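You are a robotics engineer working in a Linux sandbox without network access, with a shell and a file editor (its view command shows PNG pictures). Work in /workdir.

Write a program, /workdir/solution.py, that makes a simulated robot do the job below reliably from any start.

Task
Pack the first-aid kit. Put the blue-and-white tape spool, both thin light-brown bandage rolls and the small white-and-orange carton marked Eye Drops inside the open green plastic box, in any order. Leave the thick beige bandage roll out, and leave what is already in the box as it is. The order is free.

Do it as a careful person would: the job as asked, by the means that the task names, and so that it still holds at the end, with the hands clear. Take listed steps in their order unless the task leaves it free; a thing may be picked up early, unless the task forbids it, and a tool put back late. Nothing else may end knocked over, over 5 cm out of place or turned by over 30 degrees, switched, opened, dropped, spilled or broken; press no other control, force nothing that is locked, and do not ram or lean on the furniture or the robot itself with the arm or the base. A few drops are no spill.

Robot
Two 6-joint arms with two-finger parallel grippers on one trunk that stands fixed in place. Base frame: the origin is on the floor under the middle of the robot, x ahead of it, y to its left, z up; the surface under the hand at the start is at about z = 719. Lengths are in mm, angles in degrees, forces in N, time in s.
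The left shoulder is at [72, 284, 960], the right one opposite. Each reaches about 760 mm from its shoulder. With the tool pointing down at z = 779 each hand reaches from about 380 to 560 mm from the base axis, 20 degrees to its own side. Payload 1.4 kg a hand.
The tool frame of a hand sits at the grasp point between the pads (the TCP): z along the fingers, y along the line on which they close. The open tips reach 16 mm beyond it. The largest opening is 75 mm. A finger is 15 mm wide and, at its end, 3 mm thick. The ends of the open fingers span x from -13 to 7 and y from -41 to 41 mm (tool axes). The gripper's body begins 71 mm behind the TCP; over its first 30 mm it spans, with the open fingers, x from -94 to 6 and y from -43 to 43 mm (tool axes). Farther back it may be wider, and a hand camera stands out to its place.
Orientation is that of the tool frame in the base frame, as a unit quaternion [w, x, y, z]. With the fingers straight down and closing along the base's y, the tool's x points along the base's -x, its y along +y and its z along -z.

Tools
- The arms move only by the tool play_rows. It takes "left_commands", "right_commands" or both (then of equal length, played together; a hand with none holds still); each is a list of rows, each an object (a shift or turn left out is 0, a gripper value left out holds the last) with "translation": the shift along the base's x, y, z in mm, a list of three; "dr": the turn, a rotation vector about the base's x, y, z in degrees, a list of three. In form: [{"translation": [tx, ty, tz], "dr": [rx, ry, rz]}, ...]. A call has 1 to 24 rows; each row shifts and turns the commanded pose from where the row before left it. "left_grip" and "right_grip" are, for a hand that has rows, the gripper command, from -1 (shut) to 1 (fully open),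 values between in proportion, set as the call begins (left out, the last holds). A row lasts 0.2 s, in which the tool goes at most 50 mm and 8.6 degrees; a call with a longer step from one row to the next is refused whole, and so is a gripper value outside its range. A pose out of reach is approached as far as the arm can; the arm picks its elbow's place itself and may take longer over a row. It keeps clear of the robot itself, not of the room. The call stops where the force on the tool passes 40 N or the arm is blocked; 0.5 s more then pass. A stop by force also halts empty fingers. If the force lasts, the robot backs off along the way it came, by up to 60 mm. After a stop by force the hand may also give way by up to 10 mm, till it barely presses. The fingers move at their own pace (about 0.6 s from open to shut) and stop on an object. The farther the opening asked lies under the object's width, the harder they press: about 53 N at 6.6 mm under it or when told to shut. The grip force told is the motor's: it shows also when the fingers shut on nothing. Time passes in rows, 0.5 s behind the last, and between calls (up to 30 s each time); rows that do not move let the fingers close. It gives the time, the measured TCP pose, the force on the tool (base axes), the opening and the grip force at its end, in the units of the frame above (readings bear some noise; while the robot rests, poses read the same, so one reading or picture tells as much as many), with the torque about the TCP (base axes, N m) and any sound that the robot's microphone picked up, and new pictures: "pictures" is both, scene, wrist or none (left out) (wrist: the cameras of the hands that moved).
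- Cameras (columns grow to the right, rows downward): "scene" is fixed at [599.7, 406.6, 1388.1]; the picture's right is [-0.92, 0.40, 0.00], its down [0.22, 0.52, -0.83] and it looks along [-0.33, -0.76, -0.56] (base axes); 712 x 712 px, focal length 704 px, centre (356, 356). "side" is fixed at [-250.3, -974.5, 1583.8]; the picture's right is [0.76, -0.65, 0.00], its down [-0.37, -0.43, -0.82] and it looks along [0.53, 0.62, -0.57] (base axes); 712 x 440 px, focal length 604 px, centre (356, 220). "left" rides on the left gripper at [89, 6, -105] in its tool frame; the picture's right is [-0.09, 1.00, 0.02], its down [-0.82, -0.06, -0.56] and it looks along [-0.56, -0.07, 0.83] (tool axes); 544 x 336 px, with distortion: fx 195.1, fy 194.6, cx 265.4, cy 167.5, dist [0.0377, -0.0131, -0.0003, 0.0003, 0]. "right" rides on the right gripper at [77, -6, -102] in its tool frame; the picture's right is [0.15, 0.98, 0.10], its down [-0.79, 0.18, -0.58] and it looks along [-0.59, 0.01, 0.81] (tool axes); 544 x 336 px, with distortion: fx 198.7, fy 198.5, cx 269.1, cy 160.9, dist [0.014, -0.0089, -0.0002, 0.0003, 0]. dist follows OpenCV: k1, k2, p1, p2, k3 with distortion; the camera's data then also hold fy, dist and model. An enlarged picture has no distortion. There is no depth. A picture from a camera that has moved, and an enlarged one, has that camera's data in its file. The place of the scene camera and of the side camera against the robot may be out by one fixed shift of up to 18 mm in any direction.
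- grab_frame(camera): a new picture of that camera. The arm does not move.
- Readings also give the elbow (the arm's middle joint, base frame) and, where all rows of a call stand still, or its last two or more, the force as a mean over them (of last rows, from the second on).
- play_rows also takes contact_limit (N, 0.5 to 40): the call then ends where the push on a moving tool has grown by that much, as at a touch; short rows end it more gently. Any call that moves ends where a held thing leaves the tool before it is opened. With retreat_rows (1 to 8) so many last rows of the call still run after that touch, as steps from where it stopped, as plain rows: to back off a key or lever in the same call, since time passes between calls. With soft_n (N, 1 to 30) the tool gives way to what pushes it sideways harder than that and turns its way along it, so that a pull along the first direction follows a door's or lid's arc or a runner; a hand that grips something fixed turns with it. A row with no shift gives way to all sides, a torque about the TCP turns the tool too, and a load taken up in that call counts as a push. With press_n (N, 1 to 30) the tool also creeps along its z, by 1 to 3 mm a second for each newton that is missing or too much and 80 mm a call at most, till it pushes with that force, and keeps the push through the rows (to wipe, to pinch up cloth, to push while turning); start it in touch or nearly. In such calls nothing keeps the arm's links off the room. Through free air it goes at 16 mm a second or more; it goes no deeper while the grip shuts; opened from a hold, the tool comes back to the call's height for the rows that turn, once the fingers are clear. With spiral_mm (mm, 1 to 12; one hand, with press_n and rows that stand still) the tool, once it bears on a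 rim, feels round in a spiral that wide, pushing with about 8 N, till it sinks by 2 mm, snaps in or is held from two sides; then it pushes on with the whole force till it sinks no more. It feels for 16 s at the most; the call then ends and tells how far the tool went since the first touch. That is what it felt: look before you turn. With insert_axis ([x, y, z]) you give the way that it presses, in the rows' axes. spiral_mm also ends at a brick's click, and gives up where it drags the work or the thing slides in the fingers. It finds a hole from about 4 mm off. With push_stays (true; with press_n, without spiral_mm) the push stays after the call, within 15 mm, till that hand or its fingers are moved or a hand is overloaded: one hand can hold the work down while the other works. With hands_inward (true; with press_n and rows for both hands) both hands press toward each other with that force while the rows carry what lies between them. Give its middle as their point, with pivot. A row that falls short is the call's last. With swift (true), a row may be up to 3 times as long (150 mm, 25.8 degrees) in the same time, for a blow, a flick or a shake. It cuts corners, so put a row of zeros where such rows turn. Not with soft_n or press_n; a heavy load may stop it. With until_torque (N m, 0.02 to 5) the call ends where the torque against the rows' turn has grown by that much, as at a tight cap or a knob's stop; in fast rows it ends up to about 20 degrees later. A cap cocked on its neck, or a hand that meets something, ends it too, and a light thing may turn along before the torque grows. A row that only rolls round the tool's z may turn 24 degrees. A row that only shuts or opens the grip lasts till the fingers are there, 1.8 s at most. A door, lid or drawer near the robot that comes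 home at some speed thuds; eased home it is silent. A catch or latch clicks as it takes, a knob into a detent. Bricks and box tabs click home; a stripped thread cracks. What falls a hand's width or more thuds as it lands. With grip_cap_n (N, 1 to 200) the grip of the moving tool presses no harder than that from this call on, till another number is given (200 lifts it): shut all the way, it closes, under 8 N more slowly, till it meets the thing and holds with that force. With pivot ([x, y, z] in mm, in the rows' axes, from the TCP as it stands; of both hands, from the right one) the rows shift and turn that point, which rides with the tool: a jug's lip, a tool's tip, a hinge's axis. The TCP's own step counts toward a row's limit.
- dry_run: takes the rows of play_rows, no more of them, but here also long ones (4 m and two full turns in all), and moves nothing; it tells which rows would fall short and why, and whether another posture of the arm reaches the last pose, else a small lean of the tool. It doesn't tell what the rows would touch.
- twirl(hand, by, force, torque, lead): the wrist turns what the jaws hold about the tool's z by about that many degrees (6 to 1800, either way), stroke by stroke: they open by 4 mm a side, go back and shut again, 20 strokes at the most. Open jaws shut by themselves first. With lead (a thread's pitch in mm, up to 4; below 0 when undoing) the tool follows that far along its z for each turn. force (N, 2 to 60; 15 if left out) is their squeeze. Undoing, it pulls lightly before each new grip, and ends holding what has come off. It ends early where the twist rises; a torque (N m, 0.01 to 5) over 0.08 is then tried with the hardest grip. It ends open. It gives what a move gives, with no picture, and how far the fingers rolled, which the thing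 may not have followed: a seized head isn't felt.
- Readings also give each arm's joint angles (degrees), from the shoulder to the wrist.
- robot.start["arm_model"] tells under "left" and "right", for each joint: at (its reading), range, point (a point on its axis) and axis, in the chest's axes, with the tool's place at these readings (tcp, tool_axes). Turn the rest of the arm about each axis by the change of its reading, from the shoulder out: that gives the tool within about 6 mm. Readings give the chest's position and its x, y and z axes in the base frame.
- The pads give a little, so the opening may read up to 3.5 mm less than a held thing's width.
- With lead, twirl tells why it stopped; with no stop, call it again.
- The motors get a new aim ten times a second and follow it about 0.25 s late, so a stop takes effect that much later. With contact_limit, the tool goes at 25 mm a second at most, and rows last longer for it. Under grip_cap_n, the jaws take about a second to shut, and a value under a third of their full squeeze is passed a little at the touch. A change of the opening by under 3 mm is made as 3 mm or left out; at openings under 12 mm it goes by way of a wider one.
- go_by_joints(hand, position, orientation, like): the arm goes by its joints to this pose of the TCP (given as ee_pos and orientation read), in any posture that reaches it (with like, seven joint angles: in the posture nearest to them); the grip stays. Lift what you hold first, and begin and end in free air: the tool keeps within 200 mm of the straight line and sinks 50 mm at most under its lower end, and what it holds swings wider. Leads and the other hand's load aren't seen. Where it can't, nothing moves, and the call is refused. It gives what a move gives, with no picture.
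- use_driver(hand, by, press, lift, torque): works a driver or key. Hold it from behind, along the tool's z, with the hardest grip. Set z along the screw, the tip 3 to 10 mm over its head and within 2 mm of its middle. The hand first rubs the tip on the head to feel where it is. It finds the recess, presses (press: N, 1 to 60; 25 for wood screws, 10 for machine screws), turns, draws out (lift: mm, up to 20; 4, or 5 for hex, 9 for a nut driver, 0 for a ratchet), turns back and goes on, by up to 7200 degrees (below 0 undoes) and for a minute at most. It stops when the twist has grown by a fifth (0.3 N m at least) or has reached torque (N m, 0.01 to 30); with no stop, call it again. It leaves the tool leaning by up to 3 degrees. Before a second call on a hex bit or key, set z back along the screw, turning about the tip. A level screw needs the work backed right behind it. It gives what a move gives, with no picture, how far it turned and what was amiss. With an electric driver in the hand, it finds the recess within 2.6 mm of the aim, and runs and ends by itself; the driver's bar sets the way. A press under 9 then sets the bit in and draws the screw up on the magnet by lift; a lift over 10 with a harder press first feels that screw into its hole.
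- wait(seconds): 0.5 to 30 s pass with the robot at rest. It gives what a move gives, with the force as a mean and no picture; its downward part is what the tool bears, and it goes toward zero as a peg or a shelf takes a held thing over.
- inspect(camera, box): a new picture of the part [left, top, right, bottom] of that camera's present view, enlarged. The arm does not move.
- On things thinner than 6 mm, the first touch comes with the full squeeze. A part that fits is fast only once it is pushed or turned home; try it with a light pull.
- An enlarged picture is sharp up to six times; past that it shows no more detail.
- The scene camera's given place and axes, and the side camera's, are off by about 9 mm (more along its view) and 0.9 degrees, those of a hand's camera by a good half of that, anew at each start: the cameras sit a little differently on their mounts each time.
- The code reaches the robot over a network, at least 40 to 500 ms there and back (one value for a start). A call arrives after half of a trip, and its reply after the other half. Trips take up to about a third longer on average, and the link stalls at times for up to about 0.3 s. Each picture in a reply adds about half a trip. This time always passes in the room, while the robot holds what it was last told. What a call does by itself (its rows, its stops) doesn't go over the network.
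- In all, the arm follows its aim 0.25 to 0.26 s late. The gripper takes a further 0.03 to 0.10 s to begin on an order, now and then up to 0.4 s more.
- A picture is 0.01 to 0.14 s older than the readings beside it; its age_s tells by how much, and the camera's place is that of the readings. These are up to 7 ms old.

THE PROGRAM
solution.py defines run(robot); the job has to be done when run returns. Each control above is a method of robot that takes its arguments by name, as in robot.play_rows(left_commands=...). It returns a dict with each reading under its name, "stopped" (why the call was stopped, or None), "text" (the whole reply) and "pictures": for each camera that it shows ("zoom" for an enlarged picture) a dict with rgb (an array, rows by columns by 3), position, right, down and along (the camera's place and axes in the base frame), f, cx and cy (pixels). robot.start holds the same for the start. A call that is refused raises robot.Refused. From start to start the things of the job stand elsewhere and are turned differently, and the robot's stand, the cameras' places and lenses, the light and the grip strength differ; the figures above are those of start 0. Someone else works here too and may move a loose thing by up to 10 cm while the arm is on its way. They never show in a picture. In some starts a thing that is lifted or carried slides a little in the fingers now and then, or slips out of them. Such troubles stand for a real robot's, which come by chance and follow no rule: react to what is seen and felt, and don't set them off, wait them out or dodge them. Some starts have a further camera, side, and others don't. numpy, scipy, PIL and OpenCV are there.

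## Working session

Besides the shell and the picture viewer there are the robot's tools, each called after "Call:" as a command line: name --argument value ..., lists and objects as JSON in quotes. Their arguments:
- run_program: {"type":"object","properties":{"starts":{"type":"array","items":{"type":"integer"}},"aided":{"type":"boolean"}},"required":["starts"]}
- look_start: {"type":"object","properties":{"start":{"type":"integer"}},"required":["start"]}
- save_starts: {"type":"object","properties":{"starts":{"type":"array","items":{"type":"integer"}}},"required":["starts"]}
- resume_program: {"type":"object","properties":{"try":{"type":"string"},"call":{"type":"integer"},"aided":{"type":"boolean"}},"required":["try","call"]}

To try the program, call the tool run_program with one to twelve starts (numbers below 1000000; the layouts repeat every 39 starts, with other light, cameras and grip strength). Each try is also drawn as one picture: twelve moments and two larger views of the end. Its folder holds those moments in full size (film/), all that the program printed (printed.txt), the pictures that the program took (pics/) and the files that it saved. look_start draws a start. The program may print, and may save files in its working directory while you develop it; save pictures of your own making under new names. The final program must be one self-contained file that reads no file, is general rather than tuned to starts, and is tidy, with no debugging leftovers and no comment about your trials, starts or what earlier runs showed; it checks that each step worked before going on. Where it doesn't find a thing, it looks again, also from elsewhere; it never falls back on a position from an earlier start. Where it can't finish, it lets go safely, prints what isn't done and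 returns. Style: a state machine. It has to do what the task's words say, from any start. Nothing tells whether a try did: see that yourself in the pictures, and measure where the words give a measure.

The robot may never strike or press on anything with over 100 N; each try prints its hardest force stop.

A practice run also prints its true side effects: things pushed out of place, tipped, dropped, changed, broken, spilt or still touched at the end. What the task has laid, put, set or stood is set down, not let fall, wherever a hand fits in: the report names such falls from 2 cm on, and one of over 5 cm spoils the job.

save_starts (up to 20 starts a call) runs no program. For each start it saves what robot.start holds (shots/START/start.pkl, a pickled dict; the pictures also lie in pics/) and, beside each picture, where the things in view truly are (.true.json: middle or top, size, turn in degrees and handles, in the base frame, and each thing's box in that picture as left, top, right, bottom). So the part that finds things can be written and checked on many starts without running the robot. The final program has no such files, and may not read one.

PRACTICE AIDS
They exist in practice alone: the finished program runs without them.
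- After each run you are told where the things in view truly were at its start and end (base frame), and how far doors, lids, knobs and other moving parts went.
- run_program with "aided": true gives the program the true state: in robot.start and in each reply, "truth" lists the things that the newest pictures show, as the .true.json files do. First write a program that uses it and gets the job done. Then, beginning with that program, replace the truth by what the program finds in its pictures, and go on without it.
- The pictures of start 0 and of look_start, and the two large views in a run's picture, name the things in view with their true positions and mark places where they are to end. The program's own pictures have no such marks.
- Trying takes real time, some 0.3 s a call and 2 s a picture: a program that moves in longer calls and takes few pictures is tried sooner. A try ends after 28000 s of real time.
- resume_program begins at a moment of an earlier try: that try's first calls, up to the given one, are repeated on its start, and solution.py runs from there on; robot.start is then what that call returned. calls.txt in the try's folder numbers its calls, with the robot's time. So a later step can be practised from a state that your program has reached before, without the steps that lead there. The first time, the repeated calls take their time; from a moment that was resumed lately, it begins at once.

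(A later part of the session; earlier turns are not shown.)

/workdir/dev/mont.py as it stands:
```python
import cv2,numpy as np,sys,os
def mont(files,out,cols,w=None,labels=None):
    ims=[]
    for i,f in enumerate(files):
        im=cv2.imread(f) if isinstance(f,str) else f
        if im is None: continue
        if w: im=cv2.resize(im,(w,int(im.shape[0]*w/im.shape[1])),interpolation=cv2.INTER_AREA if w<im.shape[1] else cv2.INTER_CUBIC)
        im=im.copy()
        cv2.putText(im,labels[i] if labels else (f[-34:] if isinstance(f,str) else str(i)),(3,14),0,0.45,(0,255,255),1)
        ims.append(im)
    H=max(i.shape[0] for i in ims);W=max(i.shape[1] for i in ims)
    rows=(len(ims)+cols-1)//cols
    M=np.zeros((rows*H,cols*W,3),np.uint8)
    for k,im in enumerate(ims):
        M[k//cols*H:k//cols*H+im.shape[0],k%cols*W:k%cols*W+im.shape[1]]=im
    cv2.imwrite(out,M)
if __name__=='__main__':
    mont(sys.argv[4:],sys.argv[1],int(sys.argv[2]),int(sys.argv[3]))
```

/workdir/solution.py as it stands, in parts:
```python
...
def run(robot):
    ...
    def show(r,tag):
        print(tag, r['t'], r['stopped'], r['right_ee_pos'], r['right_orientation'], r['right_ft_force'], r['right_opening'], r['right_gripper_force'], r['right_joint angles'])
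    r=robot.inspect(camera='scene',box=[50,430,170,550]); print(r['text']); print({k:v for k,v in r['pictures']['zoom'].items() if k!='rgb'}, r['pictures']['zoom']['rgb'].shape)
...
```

```bash
cd /workdir; ls runs/002_start0 runs/002_start0/pics | head -60; grep -v '^left\|^right\|^chest' runs/002_start0/printed.txt | cut -c1-900 | head -70
```

```text
runs/002_start0:
calls.txt
film
film.png
log.pkl
pics
printed.txt
solution.py

runs/002_start0/pics:
000_left.json
000_left.png
000_right.json
000_right.png
000_scene.json
000_scene.png
000_side.json
000_side.png
001_zoom.json
001_zoom.png
002_zoom.json
002_zoom.png
003_zoom.json
003_zoom.png
004_zoom.json
004_zoom.png
005_zoom.json
005_zoom.png
046_zoom.json
046_zoom.png
047_zoom.json
047_zoom.png
049_zoom.json
049_zoom.png
051_zoom.json
051_zoom.png
053_zoom.json
053_zoom.png
054_zoom.json
054_zoom.png
055_right.json
055_right.png
056_right.json
056_right.png
058_right.json
058_right.png
059_right.json
059_right.png
5.93 times; it has an f, cx and cy of its own
{'position': array([ 599.7,  406.6, 1388.1]), 'right': array([-0.9182,  0.3962,  0.    ]), 'down': array([ 0.2238,  0.5187, -0.8251]), 'along': array([-0.3269, -0.7576, -0.5649]), 'f': 4176.5, 'cx': 1815.6, 'cy': -439.1, 'age_s': 0.032} (712, 712, 3)
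(440, 712, 3)
2.77 times; it has an f, cx and cy of its own
{'position': array([ 205.9, -364.4, 1084.2]), 'right': array([-0.1555,  0.9835, -0.092 ]), 'down': array([0.7917, 0.1798, 0.5838]), 'along': array([ 0.5908,  0.0179, -0.8066]), 'f': 550.9, 'cx': 241.9, 'cy': 196.5, 'age_s': 0.036} (333, 544, 3)
{'position': array([ 205.9, -364.4, 1084.2]), 'right': array([-0.1555,  0.9835, -0.092 ]), 'down': array([0.7917, 0.1798, 0.5838]), 'along': array([ 0.5908,  0.0179, -0.8066]), 'f': 190.7, 'cx': 269.0, 'cy': 158.6, 'age_s': 0.024} (333, 544, 3)
t: 3.8
still 3.8 None [283.0, -357.3, 982.9] [0.001, -0.004, 1.0, 0.004] [0.4, 0.4, 0.0] 74.9 0.0 [-12.4, 0.2, 0.0, 103.8, 76.1, 89.5, -12.8]
still 5.0 None [283.0, -357.3, 982.9] [0.001, -0.004, 1.0, 0.004] [0.5, -0.7, 0.3] 74.9 0.0 [-12.4, 0.2, 0.0, 103.8, 76.1, 89.5, -12.8]
still 6.3 None [283.0, -357.3, 982.9] [0.001, -0.004, 1.0, 0.004] [-0.4, 0.3, -0.2] 74.9 0.2 [-12.4, 0.2, 0.0, 103.8, 76.1, 89.5, -12.8]
still 7.5 None [283.0, -357.3, 982.9] [0.001, -0.004, 1.0, 0.004] [-0.1, 0.0, -0.9] 74.9 0.2 [-12.4, 0.2, 0.0, 103.8, 76.1, 89.5, -12.8]
+150,0,-100 9.4 None [432.1, -358.3, 884.5] [0.001, -0.005, 1.0, 0.004] [-10.0, 1.2, -2.2] 74.9 0.1 [-8.1, 35.3, 0.0, 79.9, 64.7, 89.5, -8.7]
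still 10.6 None [433.6, -358.6, 885.0] [0.003, -0.005, 1.0, 0.004] [-4.6, 1.2, -0.8] 74.9 0.1 [-8.1, 35.5, 0.0, 79.6, 64.6, 89.5, -8.7]
still 11.9 None [433.6, -358.6, 885.0] [0.003, -0.005, 1.0, 0.004] [-4.9, 0.4, -0.9] 74.9 0.1 [-8.1, 35.5, 0.0, 79.6, 64.6, 89.5, -8.7]
[2, 0, 0] 13.0 None [436.3, -359.0, 884.6] [0.003, -0.005, 1.0, 0.003] [-5.3, 0.2, -0.2] 74.9 0.1 [-8.1, 36.1, 0.0, 78.7, 64.9, 89.5, -8.7]
[2, 0, 0] 14.0 None [437.1, -359.0, 884.1] [0.003, -0.005, 1.0, 0.003] [-5.3, 0.5, -1.1] 74.9 0.0 [-8.1, 36.3, 0.0, 78.5, 64.9, 89.5, -8.7]
[2, 0, 0] 15.1 None [439.0, -359.1, 883.9] [0.003, -0.005, 1.0, 0.003] [-4.5, 0.5, -0.9] 74.9 0.2 [-8.1, 36.7, 0.0, 77.8, 65.1, 89.5, -8.6]
[2, 0, 0] 16.1 None [441.2, -359.1, 885.1] [0.004, -0.005, 1.0, 0.003] [-6.1, 0.3, -0.6] 74.9 0.0 [-8.1, 37.1, 0.0, 76.9, 65.6, 89.5, -8.6]
[-2, 0, 0] 17.2 None [441.4, -359.4, 884.9] [0.005, -0.004, 1.0, 0.004] [2.4, -0.5, 0.5] 74.9 0.0 [-8.1, 37.0, 0.0, 77.0, 65.4, 89.5, -8.6]
[-2, 0, 0] 18.3 None [437.7, -358.9, 882.4] [-0.001, -0.005, 1.0, 0.004] [4.4, -2.1, 0.8] 74.9 0.0 [-8.1, 37.0, 0.0, 77.8, 65.4, 89.5, -8.6]
[-2, 0, 0] 19.3 None [435.3, -359.5, 880.2] [-0.004, -0.003, 1.0, 0.005] [9.7, -0.4, 0.4] 74.9 0.1 [-8.2, 37.0, 0.0, 78.4, 65.2, 89.5, -8.7]
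[-2, 0, 0] 20.4 None [433.5, -358.8, 879.4] [-0.005, -0.004, 1.0, 0.005] [5.3, -0.7, -0.2] 74.9 0.1 [-8.2, 36.7, 0.0, 79.1, 64.8, 89.5, -8.7]
[0, 2, 0] 21.4 None [432.7, -357.7, 879.5] [-0.005, -0.004, 1.0, 0.005] [3.7, -0.8, -0.2] 74.9 0.0 [-8.0, 36.5, 0.0, 79.4, 64.8, 89.5, -8.5]
[0, 2, 0] 22.5 None [432.6, -355.7, 878.9] [-0.005, -0.005, 1.0, 0.005] [5.1, -1.2, -1.0] 74.9 0.0 [-7.8, 36.4, 0.0, 79.7, 64.6, 89.5, -8.3]
[0, 2, 0] 23.6 None [432.7, -353.8, 878.9] [-0.005, -0.005, 1.0, 0.005] [3.6, -1.3, -0.7] 74.9 0.1 [-7.5, 36.4, 0.0, 79.7, 64.6, 89.5, -8.1]
[0, 2, 0] 24.6 None [432.5, -351.5, 878.9] [-0.005, -0.005, 1.0, 0.005] [3.7, -2.0, 0.6] 74.9 0.0 [-7.2, 36.3, 0.0, 79.9, 64.5, 89.5, -7.7]
[0, -2, 0] 25.7 None [432.4, -351.9, 879.0] [-0.005, -0.004, 1.0, 0.005] [3.4, -0.2, -0.2] 74.9 0.1 [-7.3, 36.3, 0.0, 79.9, 64.5, 89.5, -7.8]
[0, -2, 0] 26.7 None [432.2, -352.9, 878.8] [-0.006, -0.003, 1.0, 0.005] [0.4, -1.0, -0.6] 74.9 0.0 [-7.4, 36.3, 0.0, 79.9, 64.6, 89.5, -7.8]
[0, -2, 0] 27.8 None [432.0, -353.7, 878.8] [-0.005, -0.003, 1.0, 0.005] [2.6, 0.1, 0.0] 74.9 0.1 [-7.5, 36.3, 0.0, 79.9, 64.5, 89.5, -7.9]
[0, -2, 0] 28.8 None [431.9, -355.7, 878.9] [-0.005, -0.003, 1.0, 0.005] [0.1, 0.1, -0.9] 74.9 0.0 [-7.8, 36.3, 0.0, 79.9, 64.6, 89.5, -8.1]
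[0, 0, 2] 29.9 None [431.8, -355.7, 879.0] [-0.006, -0.003, 1.0, 0.005] [1.0, 1.8, -1.4] 74.9 0.0 [-7.8, 36.3, 0.0, 79.9, 64.6, 89.5, -8.1]
[0, 0, 2] 31.0 None [430.6, -355.6, 879.3] [-0.009, -0.003, 1.0, 0.005] [-0.3, -0.1, -1.9] 74.9 0.0 [-7.8, 36.3, 0.0, 79.9, 64.9, 89.5, -8.1]
[0, 0, 2] 32.0 None [430.0, -355.6, 880.7] [-0.009, -0.003, 1.0, 0.006] [-0.1, -0.1, -1.2] 74.9 0.2 [-7.8, 36.2, 0.0, 79.7, 65.3, 89.5, -8.1]
[0, 0, 2] 33.1 None [430.7, -355.7, 883.6] [-0.008, -0.003, 1.0, 0.005] [-0.7, 0.6, -2.4] 74.9 0.0 [-7.8, 36.0, 0.0, 79.2, 65.7, 89.5, -8.1]
[0, 0, -2] 34.1 None [430.9, -355.8, 883.4] [-0.007, -0.003, 1.0, 0.005] [1.4, 0.6, -0.6] 74.9 0.0 [-7.8, 36.1, 0.0, 79.2, 65.7, 89.5, -8.1]
[0, 0, -2] 35.2 None [431.8, -356.1, 883.4] [-0.005, -0.002, 1.0, 0.005] [1.9, 0.7, -1.5] 74.9 0.0 [-7.8, 36.1, 0.0, 79.2, 65.4, 89.5, -8.1]
[0, 0, -2] 36.2 None [432.7, -356.4, 882.2] [-0.003, -0.003, 1.0, 0.005] [2.6, 0.3, 0.7] 74.9 0.1 [-7.9, 36.1, 0.0, 79.4, 65.0, 89.5, -8.2]
[0, 0, -2] 37.3 None [432.9, -356.0, 881.0] [-0.003, -0.003, 1.0, 0.004] [6.6, -0.6, 0.5] 74.9 0.1 [-7.8, 36.0, 0.0, 79.6, 64.6, 89.5, -8.2]
{'stopped': None, 'text': 'right hand would fall short: row 1, 2, 3, 4 (row 1: joint 4 at its end (1 is at the shoulder); short by 12.0 mm and 0.0 degrees; no clear posture reaches the last pose from here)', 'right hand would fall short': 'row 1, 2, 3, 4 (row 1: joint 4 at its end (1 is at the shoulder); short by 12.0 mm and 0.0 degrees; no clear posture reaches the last pose from here)', 'truth': [{'name': 'tape spool', 'centre': [626.0, -309.0, 732.0], 'size': [39.0, 39.0, 26.0], 'yaw': -93.0, 'tilt': 0, 'foot_top_z': [719.0, 745.0]}, {'name': 'first-aid box', 'centre': [542.0, -437.0, 756.0], 'size': [145.0, 237.0, 74.0], 'yaw': -137.0, 'tilt': 0, 'foot_top_z':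 [719.0, 793.0]}, {'name': 'bandage roll', 'centre': [492.0, -195.0, 732.0], 'corners': [[474.0, -226.0, 739.0], [533.0, -175.0, 736.0], [516.0, -156.0, 726.0], [457.0, -207.0, 729.0]], 'top_z': 747.0}, {'name': 'bandage roll', 
yaw 39.4 None [432.3, -357.7, 878.7] [-0.006, -0.259, 0.966, 0.007] [5.4, -1.6, -0.1] 74.9 0.0 [-5.2, 34.8, 0.0, 82.3, 63.9, 89.5, -35.2]
yaw 42.1 None [433.0, -357.2, 879.8] [-0.005, -0.5, 0.866, 0.007] [4.7, -1.7, 0.9] 74.9 0.1 [-2.9, 31.0, 0.0, 88.0, 61.9, 89.6, -62.9]
yaw 44.8 None [432.5, -357.1, 879.7] [-0.005, -0.706, 0.708, 0.009] [5.2, -0.4, -0.4] 74.9 0.1 [-2.2, 26.3, 0.0, 95.1, 59.7, 89.7, -92.1]
grip 0 47.1 None [432.5, -357.3, 879.6] [-0.004, -0.707, 0.707, 0.009] [2.1, -0.1, -0.9] 38.0 0.1 [-2.2, 26.3, 0.0, 95.1, 59.7, 89.7, -92.2]
grip -0.5 48.6 None [432.6, -357.2, 879.6] [0.004, 0.708, -0.706, -0.009] [4.2, -0.6, -0.7] 19.0 0.0 [-2.2, 26.3, 0.0, 95.1, 59.7, 89.7, -92.3]
grip -1 50.0 None [432.7, -357.2, 879.6] [0.004, 0.708, -0.706, -0.009] [3.3, -0.5, 0.2] 0.0 40.6 [-2.2, 26.3, 0.0, 95.1, 59.7, 89.7, -92.4]
grip 1 52.5 None [432.5, -357.5, 879.4] [0.005, 0.708, -0.706, -0.01] [-0.4, 0.2, -0.6] 74.9 0.0 [-2.2, 26.4, 0.0, 95.1, 59.7, 89.7, -92.4]
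t: 52.5
```

```bash
cd /workdir; P=runs/002_start0/pics; python3 dev/mont.py view/a.png 3 660 $P/00{1,2,3,5}_zoom.png $P/0{46,47,53,54}_zoom.png $P/058_right.png
```

```text
(no output)
```

View /workdir/view/a.png

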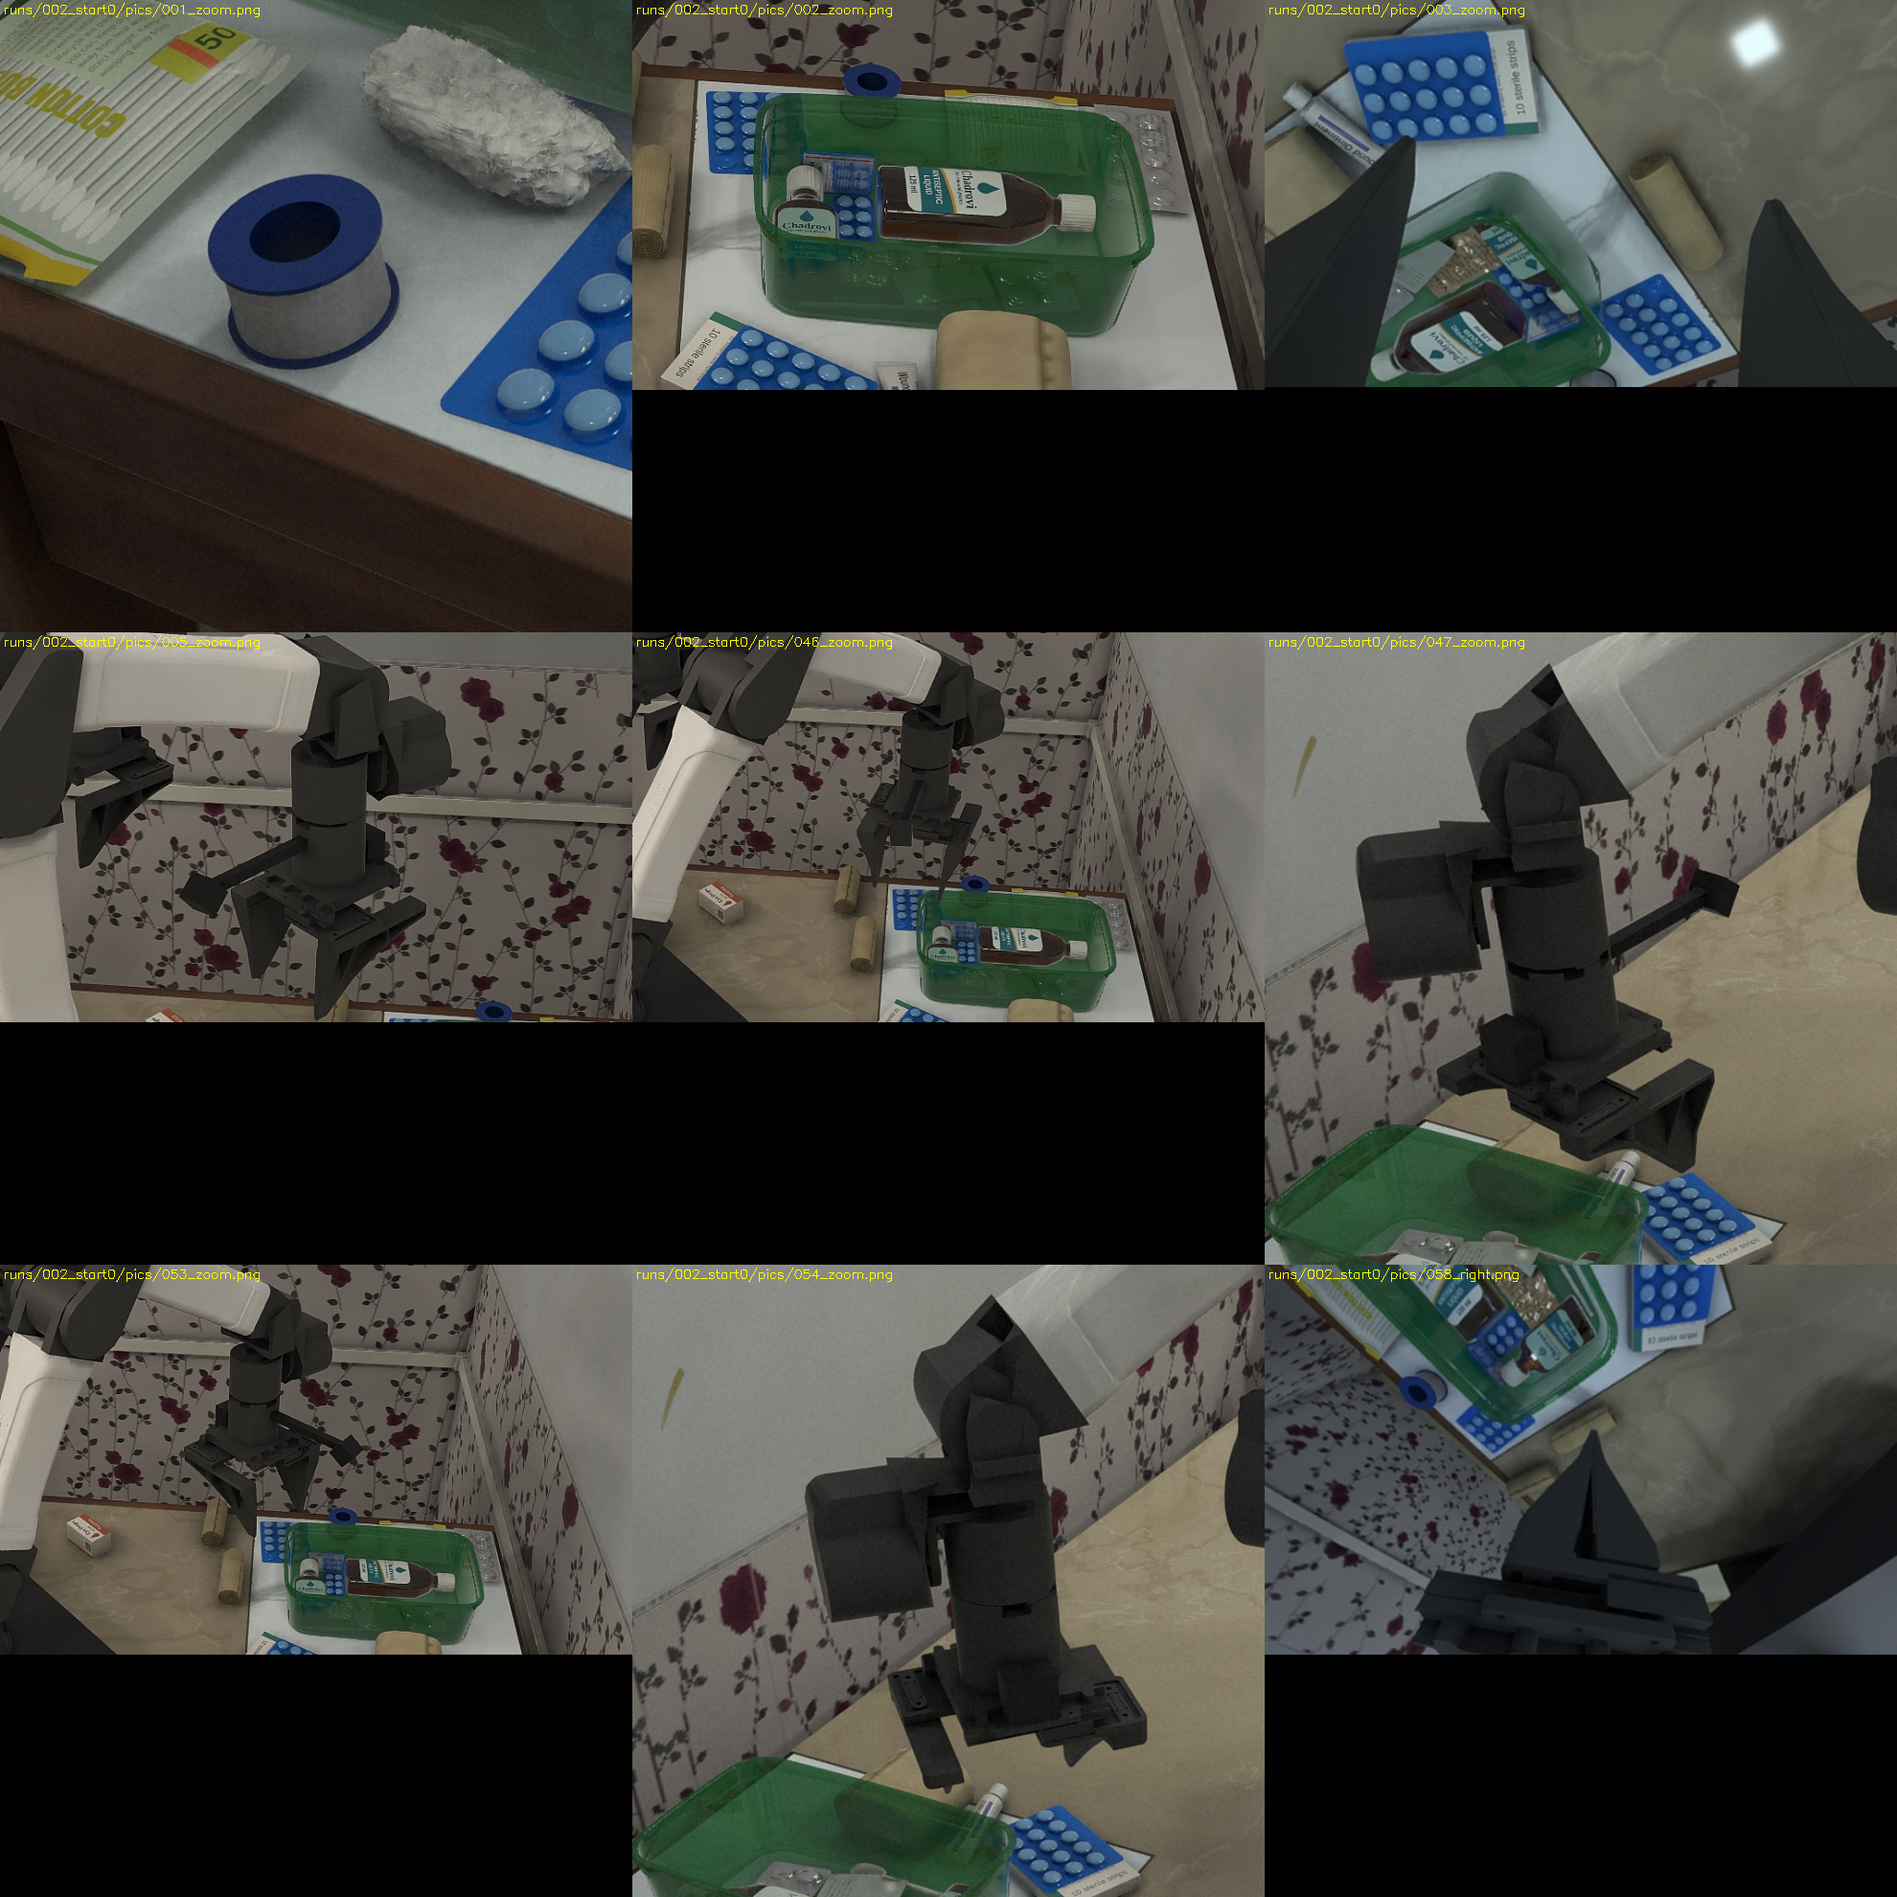

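```bash
cd /workdir; cat > dev/kin.py <<'E'
import numpy as np, pickle, cv2
from scipy.spatial.transform import Rotation as Ro
BASE={'right':np.array([60.,-300,960]),'left':np.array([60.,300,960])}
def ik(hand,p,R):
    """vectorised; returns q (..,6) deg and wrist distance"""
    p=np.asarray(p,float)
    W=p+R@np.array([-44.,0,-166.4])-BASE[hand]
    q1=np.arctan2(W[...,1],W[...,0]); c,s=np.cos(q1),np.sin(q1)
    z=R[...,:,2]; x=R[...,:,0]
    zr=z[...,0]*c+z[...,1]*s; zl=-z[...,0]*s+z[...,1]*c
    pitch=np.arctan2(zr,z[...,2])%(2*np.pi)
    q5=np.arcsin(np.clip(zl,-1,1))
    r=np.hypot(W[...,0],W[...,1])-20-74*np.sin(pitch); h=W[...,2]-74*np.cos(pitch)
    d=np.hypot(r,h); a,b=264.,252.3
    el=np.arccos(np.clip((d*d-a*a-b*b)/(2*a*b),-1,1))
    q2=np.arctan2(r,h)-np.arctan2(b*np.sin(el),a+b*np.cos(el))
    q3=el+np.radians(13.8); q4=pitch-q2-q3
    x0=np.stack([np.cos(pitch)*c,np.cos(pitch)*s,-np.sin(pitch)],-1)
    q6=np.arctan2((np.cross(x0,x)*z).sum(-1),(x0*x).sum(-1))
    return np.degrees(np.stack([q1,q2,q3,q4,q5,q6],-1)),d
def rot(q): return Ro.from_quat(q,scalar_first=True).as_matrix()
def orient(az,tilt,roll):
    return Ro.from_euler('ZYZ',np.stack(np.broadcast_arrays(az,180-np.asarray(tilt),roll),-1),degrees=True).as_matrix()
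class Arm:
    def __init__(s,robot,hand):
        s.robot=robot;s.hand=hand;s.take(robot.start);s.sync()
    def take(s,r):
        s.r=r;h=s.hand;s.p=np.array(r[h+'_ee_pos']);s.R=rot(r[h+'_orientation']);s.open=r[h+'_opening'];s.F=np.array(r[h+'_ft_force'])
    def sync(s): s.cp=s.p.copy();s.cR=s.R.copy()
    def move(s,p=None,R=None,gap=None,step=30,turn=7,still=0,tag='',**kw):
        p=s.cp if p is None else np.array(p,float);R=s.cR if R is None else R
        d=p-s.cp;w=Ro.from_matrix(R@s.cR.T).as_rotvec(degrees=True)
        n=int(max(1,np.ceil(np.linalg.norm(d)/step),np.ceil(np.linalg.norm(w)/turn)))
        rows=[{'translation':(d/n).tolist(),'dr':(w/n).tolist()}]*n+[{}]*still
        if gap is not None: kw[s.hand+'_grip']=float(np.clip(gap/37.5-1,-1,1))
        while rows:
            s.take(s.robot.play_rows(**{s.hand+'_commands':rows[:24]},**kw));rows=rows[24:]
            if s.r['stopped']: break
        s.cp,s.cR=p,R
        e=Ro.from_matrix(s.R@R.T).as_rotvec(degrees=True)
        print(f"{tag} t={s.r['t']} p={s.p} err={(s.p-p).round(1)} rot={e.round(1)} F={s.F} open={s.open} gf={s.r[s.hand+'_gripper_force']} q={s.r[s.hand+'_joint angles']} {s.r['stopped'] or ''}")
        if s.r['stopped']: s.sync()
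        return s.r
def project(pic,P):
    d=np.asarray(P,float)-pic['position']
    x=d@pic['right']/(d@pic['along']);y=d@pic['down']/(d@pic['along'])
    if 'dist' in pic:
        k1,k2,p1,p2,k3=pic['dist'];r2=x*x+y*y;k=1+k1*r2+k2*r2*r2
        x,y=x*k+2*p1*x*y+p2*(r2+2*x*x),y*k+p1*(r2+2*y*y)+2*p2*x*y
    return np.stack([pic['f']*x+pic['cx'],pic.get('fy',pic['f'])*y+pic['cy']],-1)
def zoom(robot,name,pic,P,rad):
    u=project(pic,P);h,w=pic['rgb'].shape[:2];r=rad*pic['f']/((P-pic['position'])@pic['along'])
    rx=r*w/h
    b=[max(0,u[0]-rx),max(0,u[1]-r),min(w,u[0]+rx),min(h,u[1]+r)]
    try: return robot.inspect(camera=name,box=[int(v) for v in b])
    except robot.Refused as e: print('refused',e)
E
cat dev/kin.py > solution.py; cat >> solution.py <<'E'
def run(robot):
    log=[]
    A=Arm(robot,'left'); S=robot.start['pictures']['scene']
    p=np.array([400.,0,960])
    v=S['position']-p; v/=np.linalg.norm(v)
    z=np.array([0,0,-1.]);z-=v*(z@v);z/=np.linalg.norm(z)
    for nm,R in (('y',np.c_[np.cross(v,z),v,z]),('x',np.c_[-v,np.cross(z,-v),z])):
        print(ik('left',p,R))
        for gap in (75,0):
            r=A.move(p,R,gap=gap,still=3,pictures='wrist'); 
            zz=zoom(robot,'scene',S,A.p+A.R@[0,0,-75],125)
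            z2=zoom(robot,'scene',S,A.p+A.R@[0,0,-15],55)
            log.append((nm,gap,r,zz,z2))
    pickle.dump(log,open('log.pkl','wb'))
E
python3 - <<'E'
import sys;sys.path.insert(0,'dev')
from kin import *
st=pickle.load(open('shots/0/start.pkl','rb'))
for h in('left','right'): print(ik(h,st[h+'_ee_pos'],rot(st[h+'_orientation'])),st[h+'_joint angles'])
for r in pickle.load(open('runs/002_start0/log.pkl','rb')):
    if 'right_ee_pos' in r: print(ik(h,r[h+'_ee_pos'],rot(r[h+'_orientation']))[0].round(1),r[h+'_joint angles'])
    else: print(list(r))
S=st['pictures']['scene']
p=np.array([400.,0,960])
v=S['position']-p; v/=np.linalg.norm(v)
z=np.array([0,0,-1.]);z-=v*(z@v);z/=np.linalg.norm(z)
for nm,R in (('y',np.c_[np.cross(v,z),v,z]),('x',np.c_[-v,np.cross(z,-v),z])): print(ik('left',p,R),project(S,p))
E
```

```text
(array([-53.27988684,  35.91146034,  55.91079538,  87.53573274,
        -0.48087142, -53.05339821]), np.float64(481.84678818997844)) [53.3, 35.9, 0.0, 56.0, 87.4, 89.5, 53.1]
(array([-12.39164209,   0.13317939, 103.8066861 ,  76.04799139,
         0.47231223, -12.73536569]), np.float64(365.1516734563968)) [-12.4, 0.2, 0.0, 103.8, 76.1, 89.6, -12.8]
['stopped', 'text', '2.32 times; it has an f, cx and cy of its own', 'truth', 'pictures']
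[ -5.2  34.7  82.4  63.8   0.5 -35.2] [-5.2, 34.8, 0.0, 82.3, 63.9, 89.5, -35.2]
['stopped', 'text', '1.83 times; it has an f, cx and cy of its own', 'truth', 'pictures']
['stopped', 'text', '2.37 times; it has an f, cx and cy of its own', 'truth', 'pictures']
[ -2.9  31.   88.1  61.9   0.4 -62.9] [-2.9, 31.0, 0.0, 88.0, 61.9, 89.6, -62.9]
['stopped', 'text', '1.83 times; it has an f, cx and cy of its own', 'truth', 'pictures']
['stopped', 'text', '2.37 times; it has an f, cx and cy of its own', 'truth', 'pictures']
[ -2.1  26.3  95.   59.7   0.3 -92. ] [-2.2, 26.3, 0.0, 95.1, 59.7, 89.7, -92.1]
['stopped', 'text', '1.83 times; it has an f, cx and cy of its own', 'truth', 'pictures']
['stopped', 'text', '2.37 times; it has an f, cx and cy of its own', 'truth', 'pictures']
[ -2.2  26.3  95.2  59.6   0.4 -92.2] [-2.2, 26.3, 0.0, 95.1, 59.7, 89.7, -92.2]
[ -2.2  26.3  95.2  59.6   0.4 -92.4] [-2.2, 26.3, 0.0, 95.1, 59.7, 89.7, -92.3]
[ -2.2  26.3  95.2  59.6   0.4 -92.4] [-2.2, 26.3, 0.0, 95.1, 59.7, 89.7, -92.4]
[ -2.2  26.4  95.   59.8   0.4 -92.4] [-2.2, 26.4, 0.0, 95.1, 59.7, 89.7, -92.4]
(array([-52.04908905,  70.78876024,  13.8       , 117.8356394 ,
        38.16372279, -33.73678049]), np.float64(575.4201459620375)) [381.48230225 467.71328703]
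(array([ -50.91238973,   65.77684741,   13.8       ,  122.01292254,
         38.58969147, -122.39244861]), np.float64(536.1275421373765)) [381.48230225 467.71328703]
```

```bash
cd /workdir; cat dev/kin.py > solution.py; cat >> solution.py <<'E'
def run(robot):
    log=[]
    A=Arm(robot,'right'); S=robot.start['pictures']['side']
    p=np.array([420.,-350,900])
    v=S['position']-p; v/=np.linalg.norm(v)
    z=np.array([.3,0,-1.]);z-=v*(z@v);z/=np.linalg.norm(z)
    for nm,R in (('y',np.c_[np.cross(-v,z),-v,z]),('x',np.c_[v,np.cross(z,v),z])):
        print(ik('right',p,R))
        for gap in (75,0):
            r=A.move(p,R,gap=gap,still=3,pictures='wrist'); 
            zz=zoom(robot,'side',S,A.p+A.R@[0,0,-75],115)
            z2=zoom(robot,'side',S,A.p+A.R@[0,0,-15],50)
            z3=zoom(robot,'right',r['pictures']['right'],A.p,40)
            log.append((nm,gap,r,zz,z2,z3))
    pickle.dump(log,open('log.pkl','wb'))
E
```

```text
(no output)
```

Call:
run_program --starts '[8]' --aided true

```text
start 8: the program ran to its end; ended at 11 s after 16 calls; force stops 0; side effects: none; picture: runs/003_start8/film.png
truly, at the start (base frame, mm): tape spool middle [708.0, -222.0, 736.0], turned -175.0 degrees; first-aid box middle [649.0, -366.0, 760.0], turned -128.0 degrees; bandage roll middle [562.0, -135.0, 736.0]; bandage roll middle [520.0, -234.0, 735.0]; eye drop carton middle [372.0, -273.0, 738.0], turned -23.0 degrees; tablet strip middle [493.0, -403.0, 737.0], turned -140.0 degrees; plaster pack middle [487.0, -395.0, 729.0], turned -140.0 degrees; tube cap middle [527.0, -489.0, 734.0], turned -32.0 degrees; ointment tube middle [548.0, -456.0, 729.0], turned -32.0 degrees; antiseptic bottle middle [585.0, -315.0, 739.0], turned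 -38.0 degrees; medicine spoon middle [593.0, -388.0, 730.0], turned -127.0 degrees; crepe bandage middle [594.0, -480.0, 745.0]; bottle cap middle [611.0, -281.0, 739.0], turned -38.0 degrees; vitamin strip middle [623.0, -363.0, 729.0], turned -127.0 degrees; cut tablet strip middle [628.0, -312.0, 729.0], turned -128.0 degrees; empty foil wrapper middle [632.0, -392.0, 733.0], its own corners [[611.0, -367.0, 732.0], [599.0, -396.0, 733.0], [653.0, -417.0, 732.0], [665.0, -388.0, 732.0]], 100% lying open
truly, at the end (base frame, mm): tape spool middle [708.0, -222.0, 736.0], turned -175.0 degrees; first-aid box middle [649.0, -366.0, 760.0], turned -128.0 degrees; bandage roll middle [562.0, -135.0, 736.0]; bandage roll middle [520.0, -234.0, 735.0]; eye drop carton middle [372.0, -273.0, 738.0], turned -23.0 degrees; tablet strip middle [493.0, -403.0, 737.0], turned -140.0 degrees; plaster pack middle [487.0, -395.0, 729.0], turned -140.0 degrees; antiseptic bottle middle [585.0, -315.0, 739.0], turned -38.0 degrees; ointment tube middle [548.0, -456.0, 729.0], turned -32.0 degrees; tube cap middle [527.0, -489.0, 734.0], turned -32.0 degrees; medicine spoon middle [593.0, -388.0, 730.0], turned -127.0 degrees; bottle cap middle [611.0, -281.0, 739.0], turned -38.0 degrees; vitamin strip middle [623.0, -363.0, 729.0], turned -127.0 degrees; crepe bandage middle [594.0, -480.0, 745.0]; cut tablet strip middle [628.0, -312.0, 729.0], turned -128.0 degrees; empty foil wrapper middle [632.0, -392.0, 733.0], its own corners [[611.0, -367.0, 732.0], [599.0, -396.0, 733.0], [653.0, -417.0, 732.0], [665.0, -388.0, 732.0]], 100% lying open
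(array([  7.51146444,  29.47010937,  92.57014633,  57.73908753,
       -41.58311401,  24.80761712]), np.float64(399.11675962016994))
 t=2.6 p=[ 417.5 -349.5  901.6] err=[-2.5  0.5  1.6] rot=[0.5 0.1 0. ] F=[-4.1 -1.9  0.4] open=75.0 gf=0.2 q=[7.4, 28.8, 0.0, 93.0, 58.0, 131.1, 24.7] 
 t=4.6 p=[ 418.  -349.8  901.7] err=[-2.   0.2  1.7] rot=[ 0.3 -0.  -0.1] F=[-1.3 -1.2  0.6] open=0.0 gf=38.5 q=[7.4, 28.8, 0.0, 93.0, 57.9, 131.2, 24.7] 
(array([ 14.27275601,  30.55997099, 100.5288137 ,  54.65826331,
       -41.25634361, -56.18235181]), np.float64(375.43676525872115))
 t=8.6 p=[ 419.7 -351.1  897. ] err=[-0.3 -1.1 -3. ] rot=[-0.1  0.5 -0.6] F=[ 3.8  1.4 -0.7] open=74.8 gf=0.1 q=[14.0, 31.4, 0.0, 100.0, 55.1, 131.2, -55.7] 
 t=10.7 p=[ 419.  -350.5  896. ] err=[-1.  -0.5 -4. ] rot=[-0.2  0.5 -0.4] F=[ 3.   0.6 -0.9] open=0.0 gf=34.6 q=[14.2, 31.3, 0.0, 100.4, 54.8, 131.2, -55.8]
```

```bash
cd /workdir; cat > dev/t1.py <<'E'
import sys;sys.path.insert(0,'dev')
from kin import *
from mont import mont
L=pickle.load(open('runs/003_start8/log.pkl','rb'));ims=[]
for nm,gap,r,zz,z2,z3 in L:
    p=np.array(r['right_ee_pos']);R=rot(r['right_orientation']);pic=zz['pictures']['zoom']
    k=3.2
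    a,b=np.meshgrid(np.arange(-130,130,1/k),np.arange(-190,40,1/k))
    P=np.stack([a,0*a,b],-1) if nm=='y' else np.stack([0*a,a,b],-1)
    u=project(pic,P@R.T+p).astype(np.float32)
    im=cv2.remap(pic['rgb'][...,::-1].copy(),u[...,0],u[...,1],cv2.INTER_CUBIC)
    im=(255*(im/255.)**0.5).astype(np.uint8)
    for g in range(-120,130,20):
        cv2.putText(im,str(g),(int((g+130)*k)-10,int(228*k)),0,.35,(0,0,255))
        for h in range(-180,40,20):
            cv2.circle(im,(int((g+130)*k),int((h+190)*k)),1,(0,255,255),-1)
            if g==0: cv2.putText(im,str(h),(0,int((h+190)*k)+3),0,.35,(0,0,255))
    ims.append(im)
mont(ims,'view/a.png',2)
E
python3 dev/t1.py
```

```text
(no output)
```

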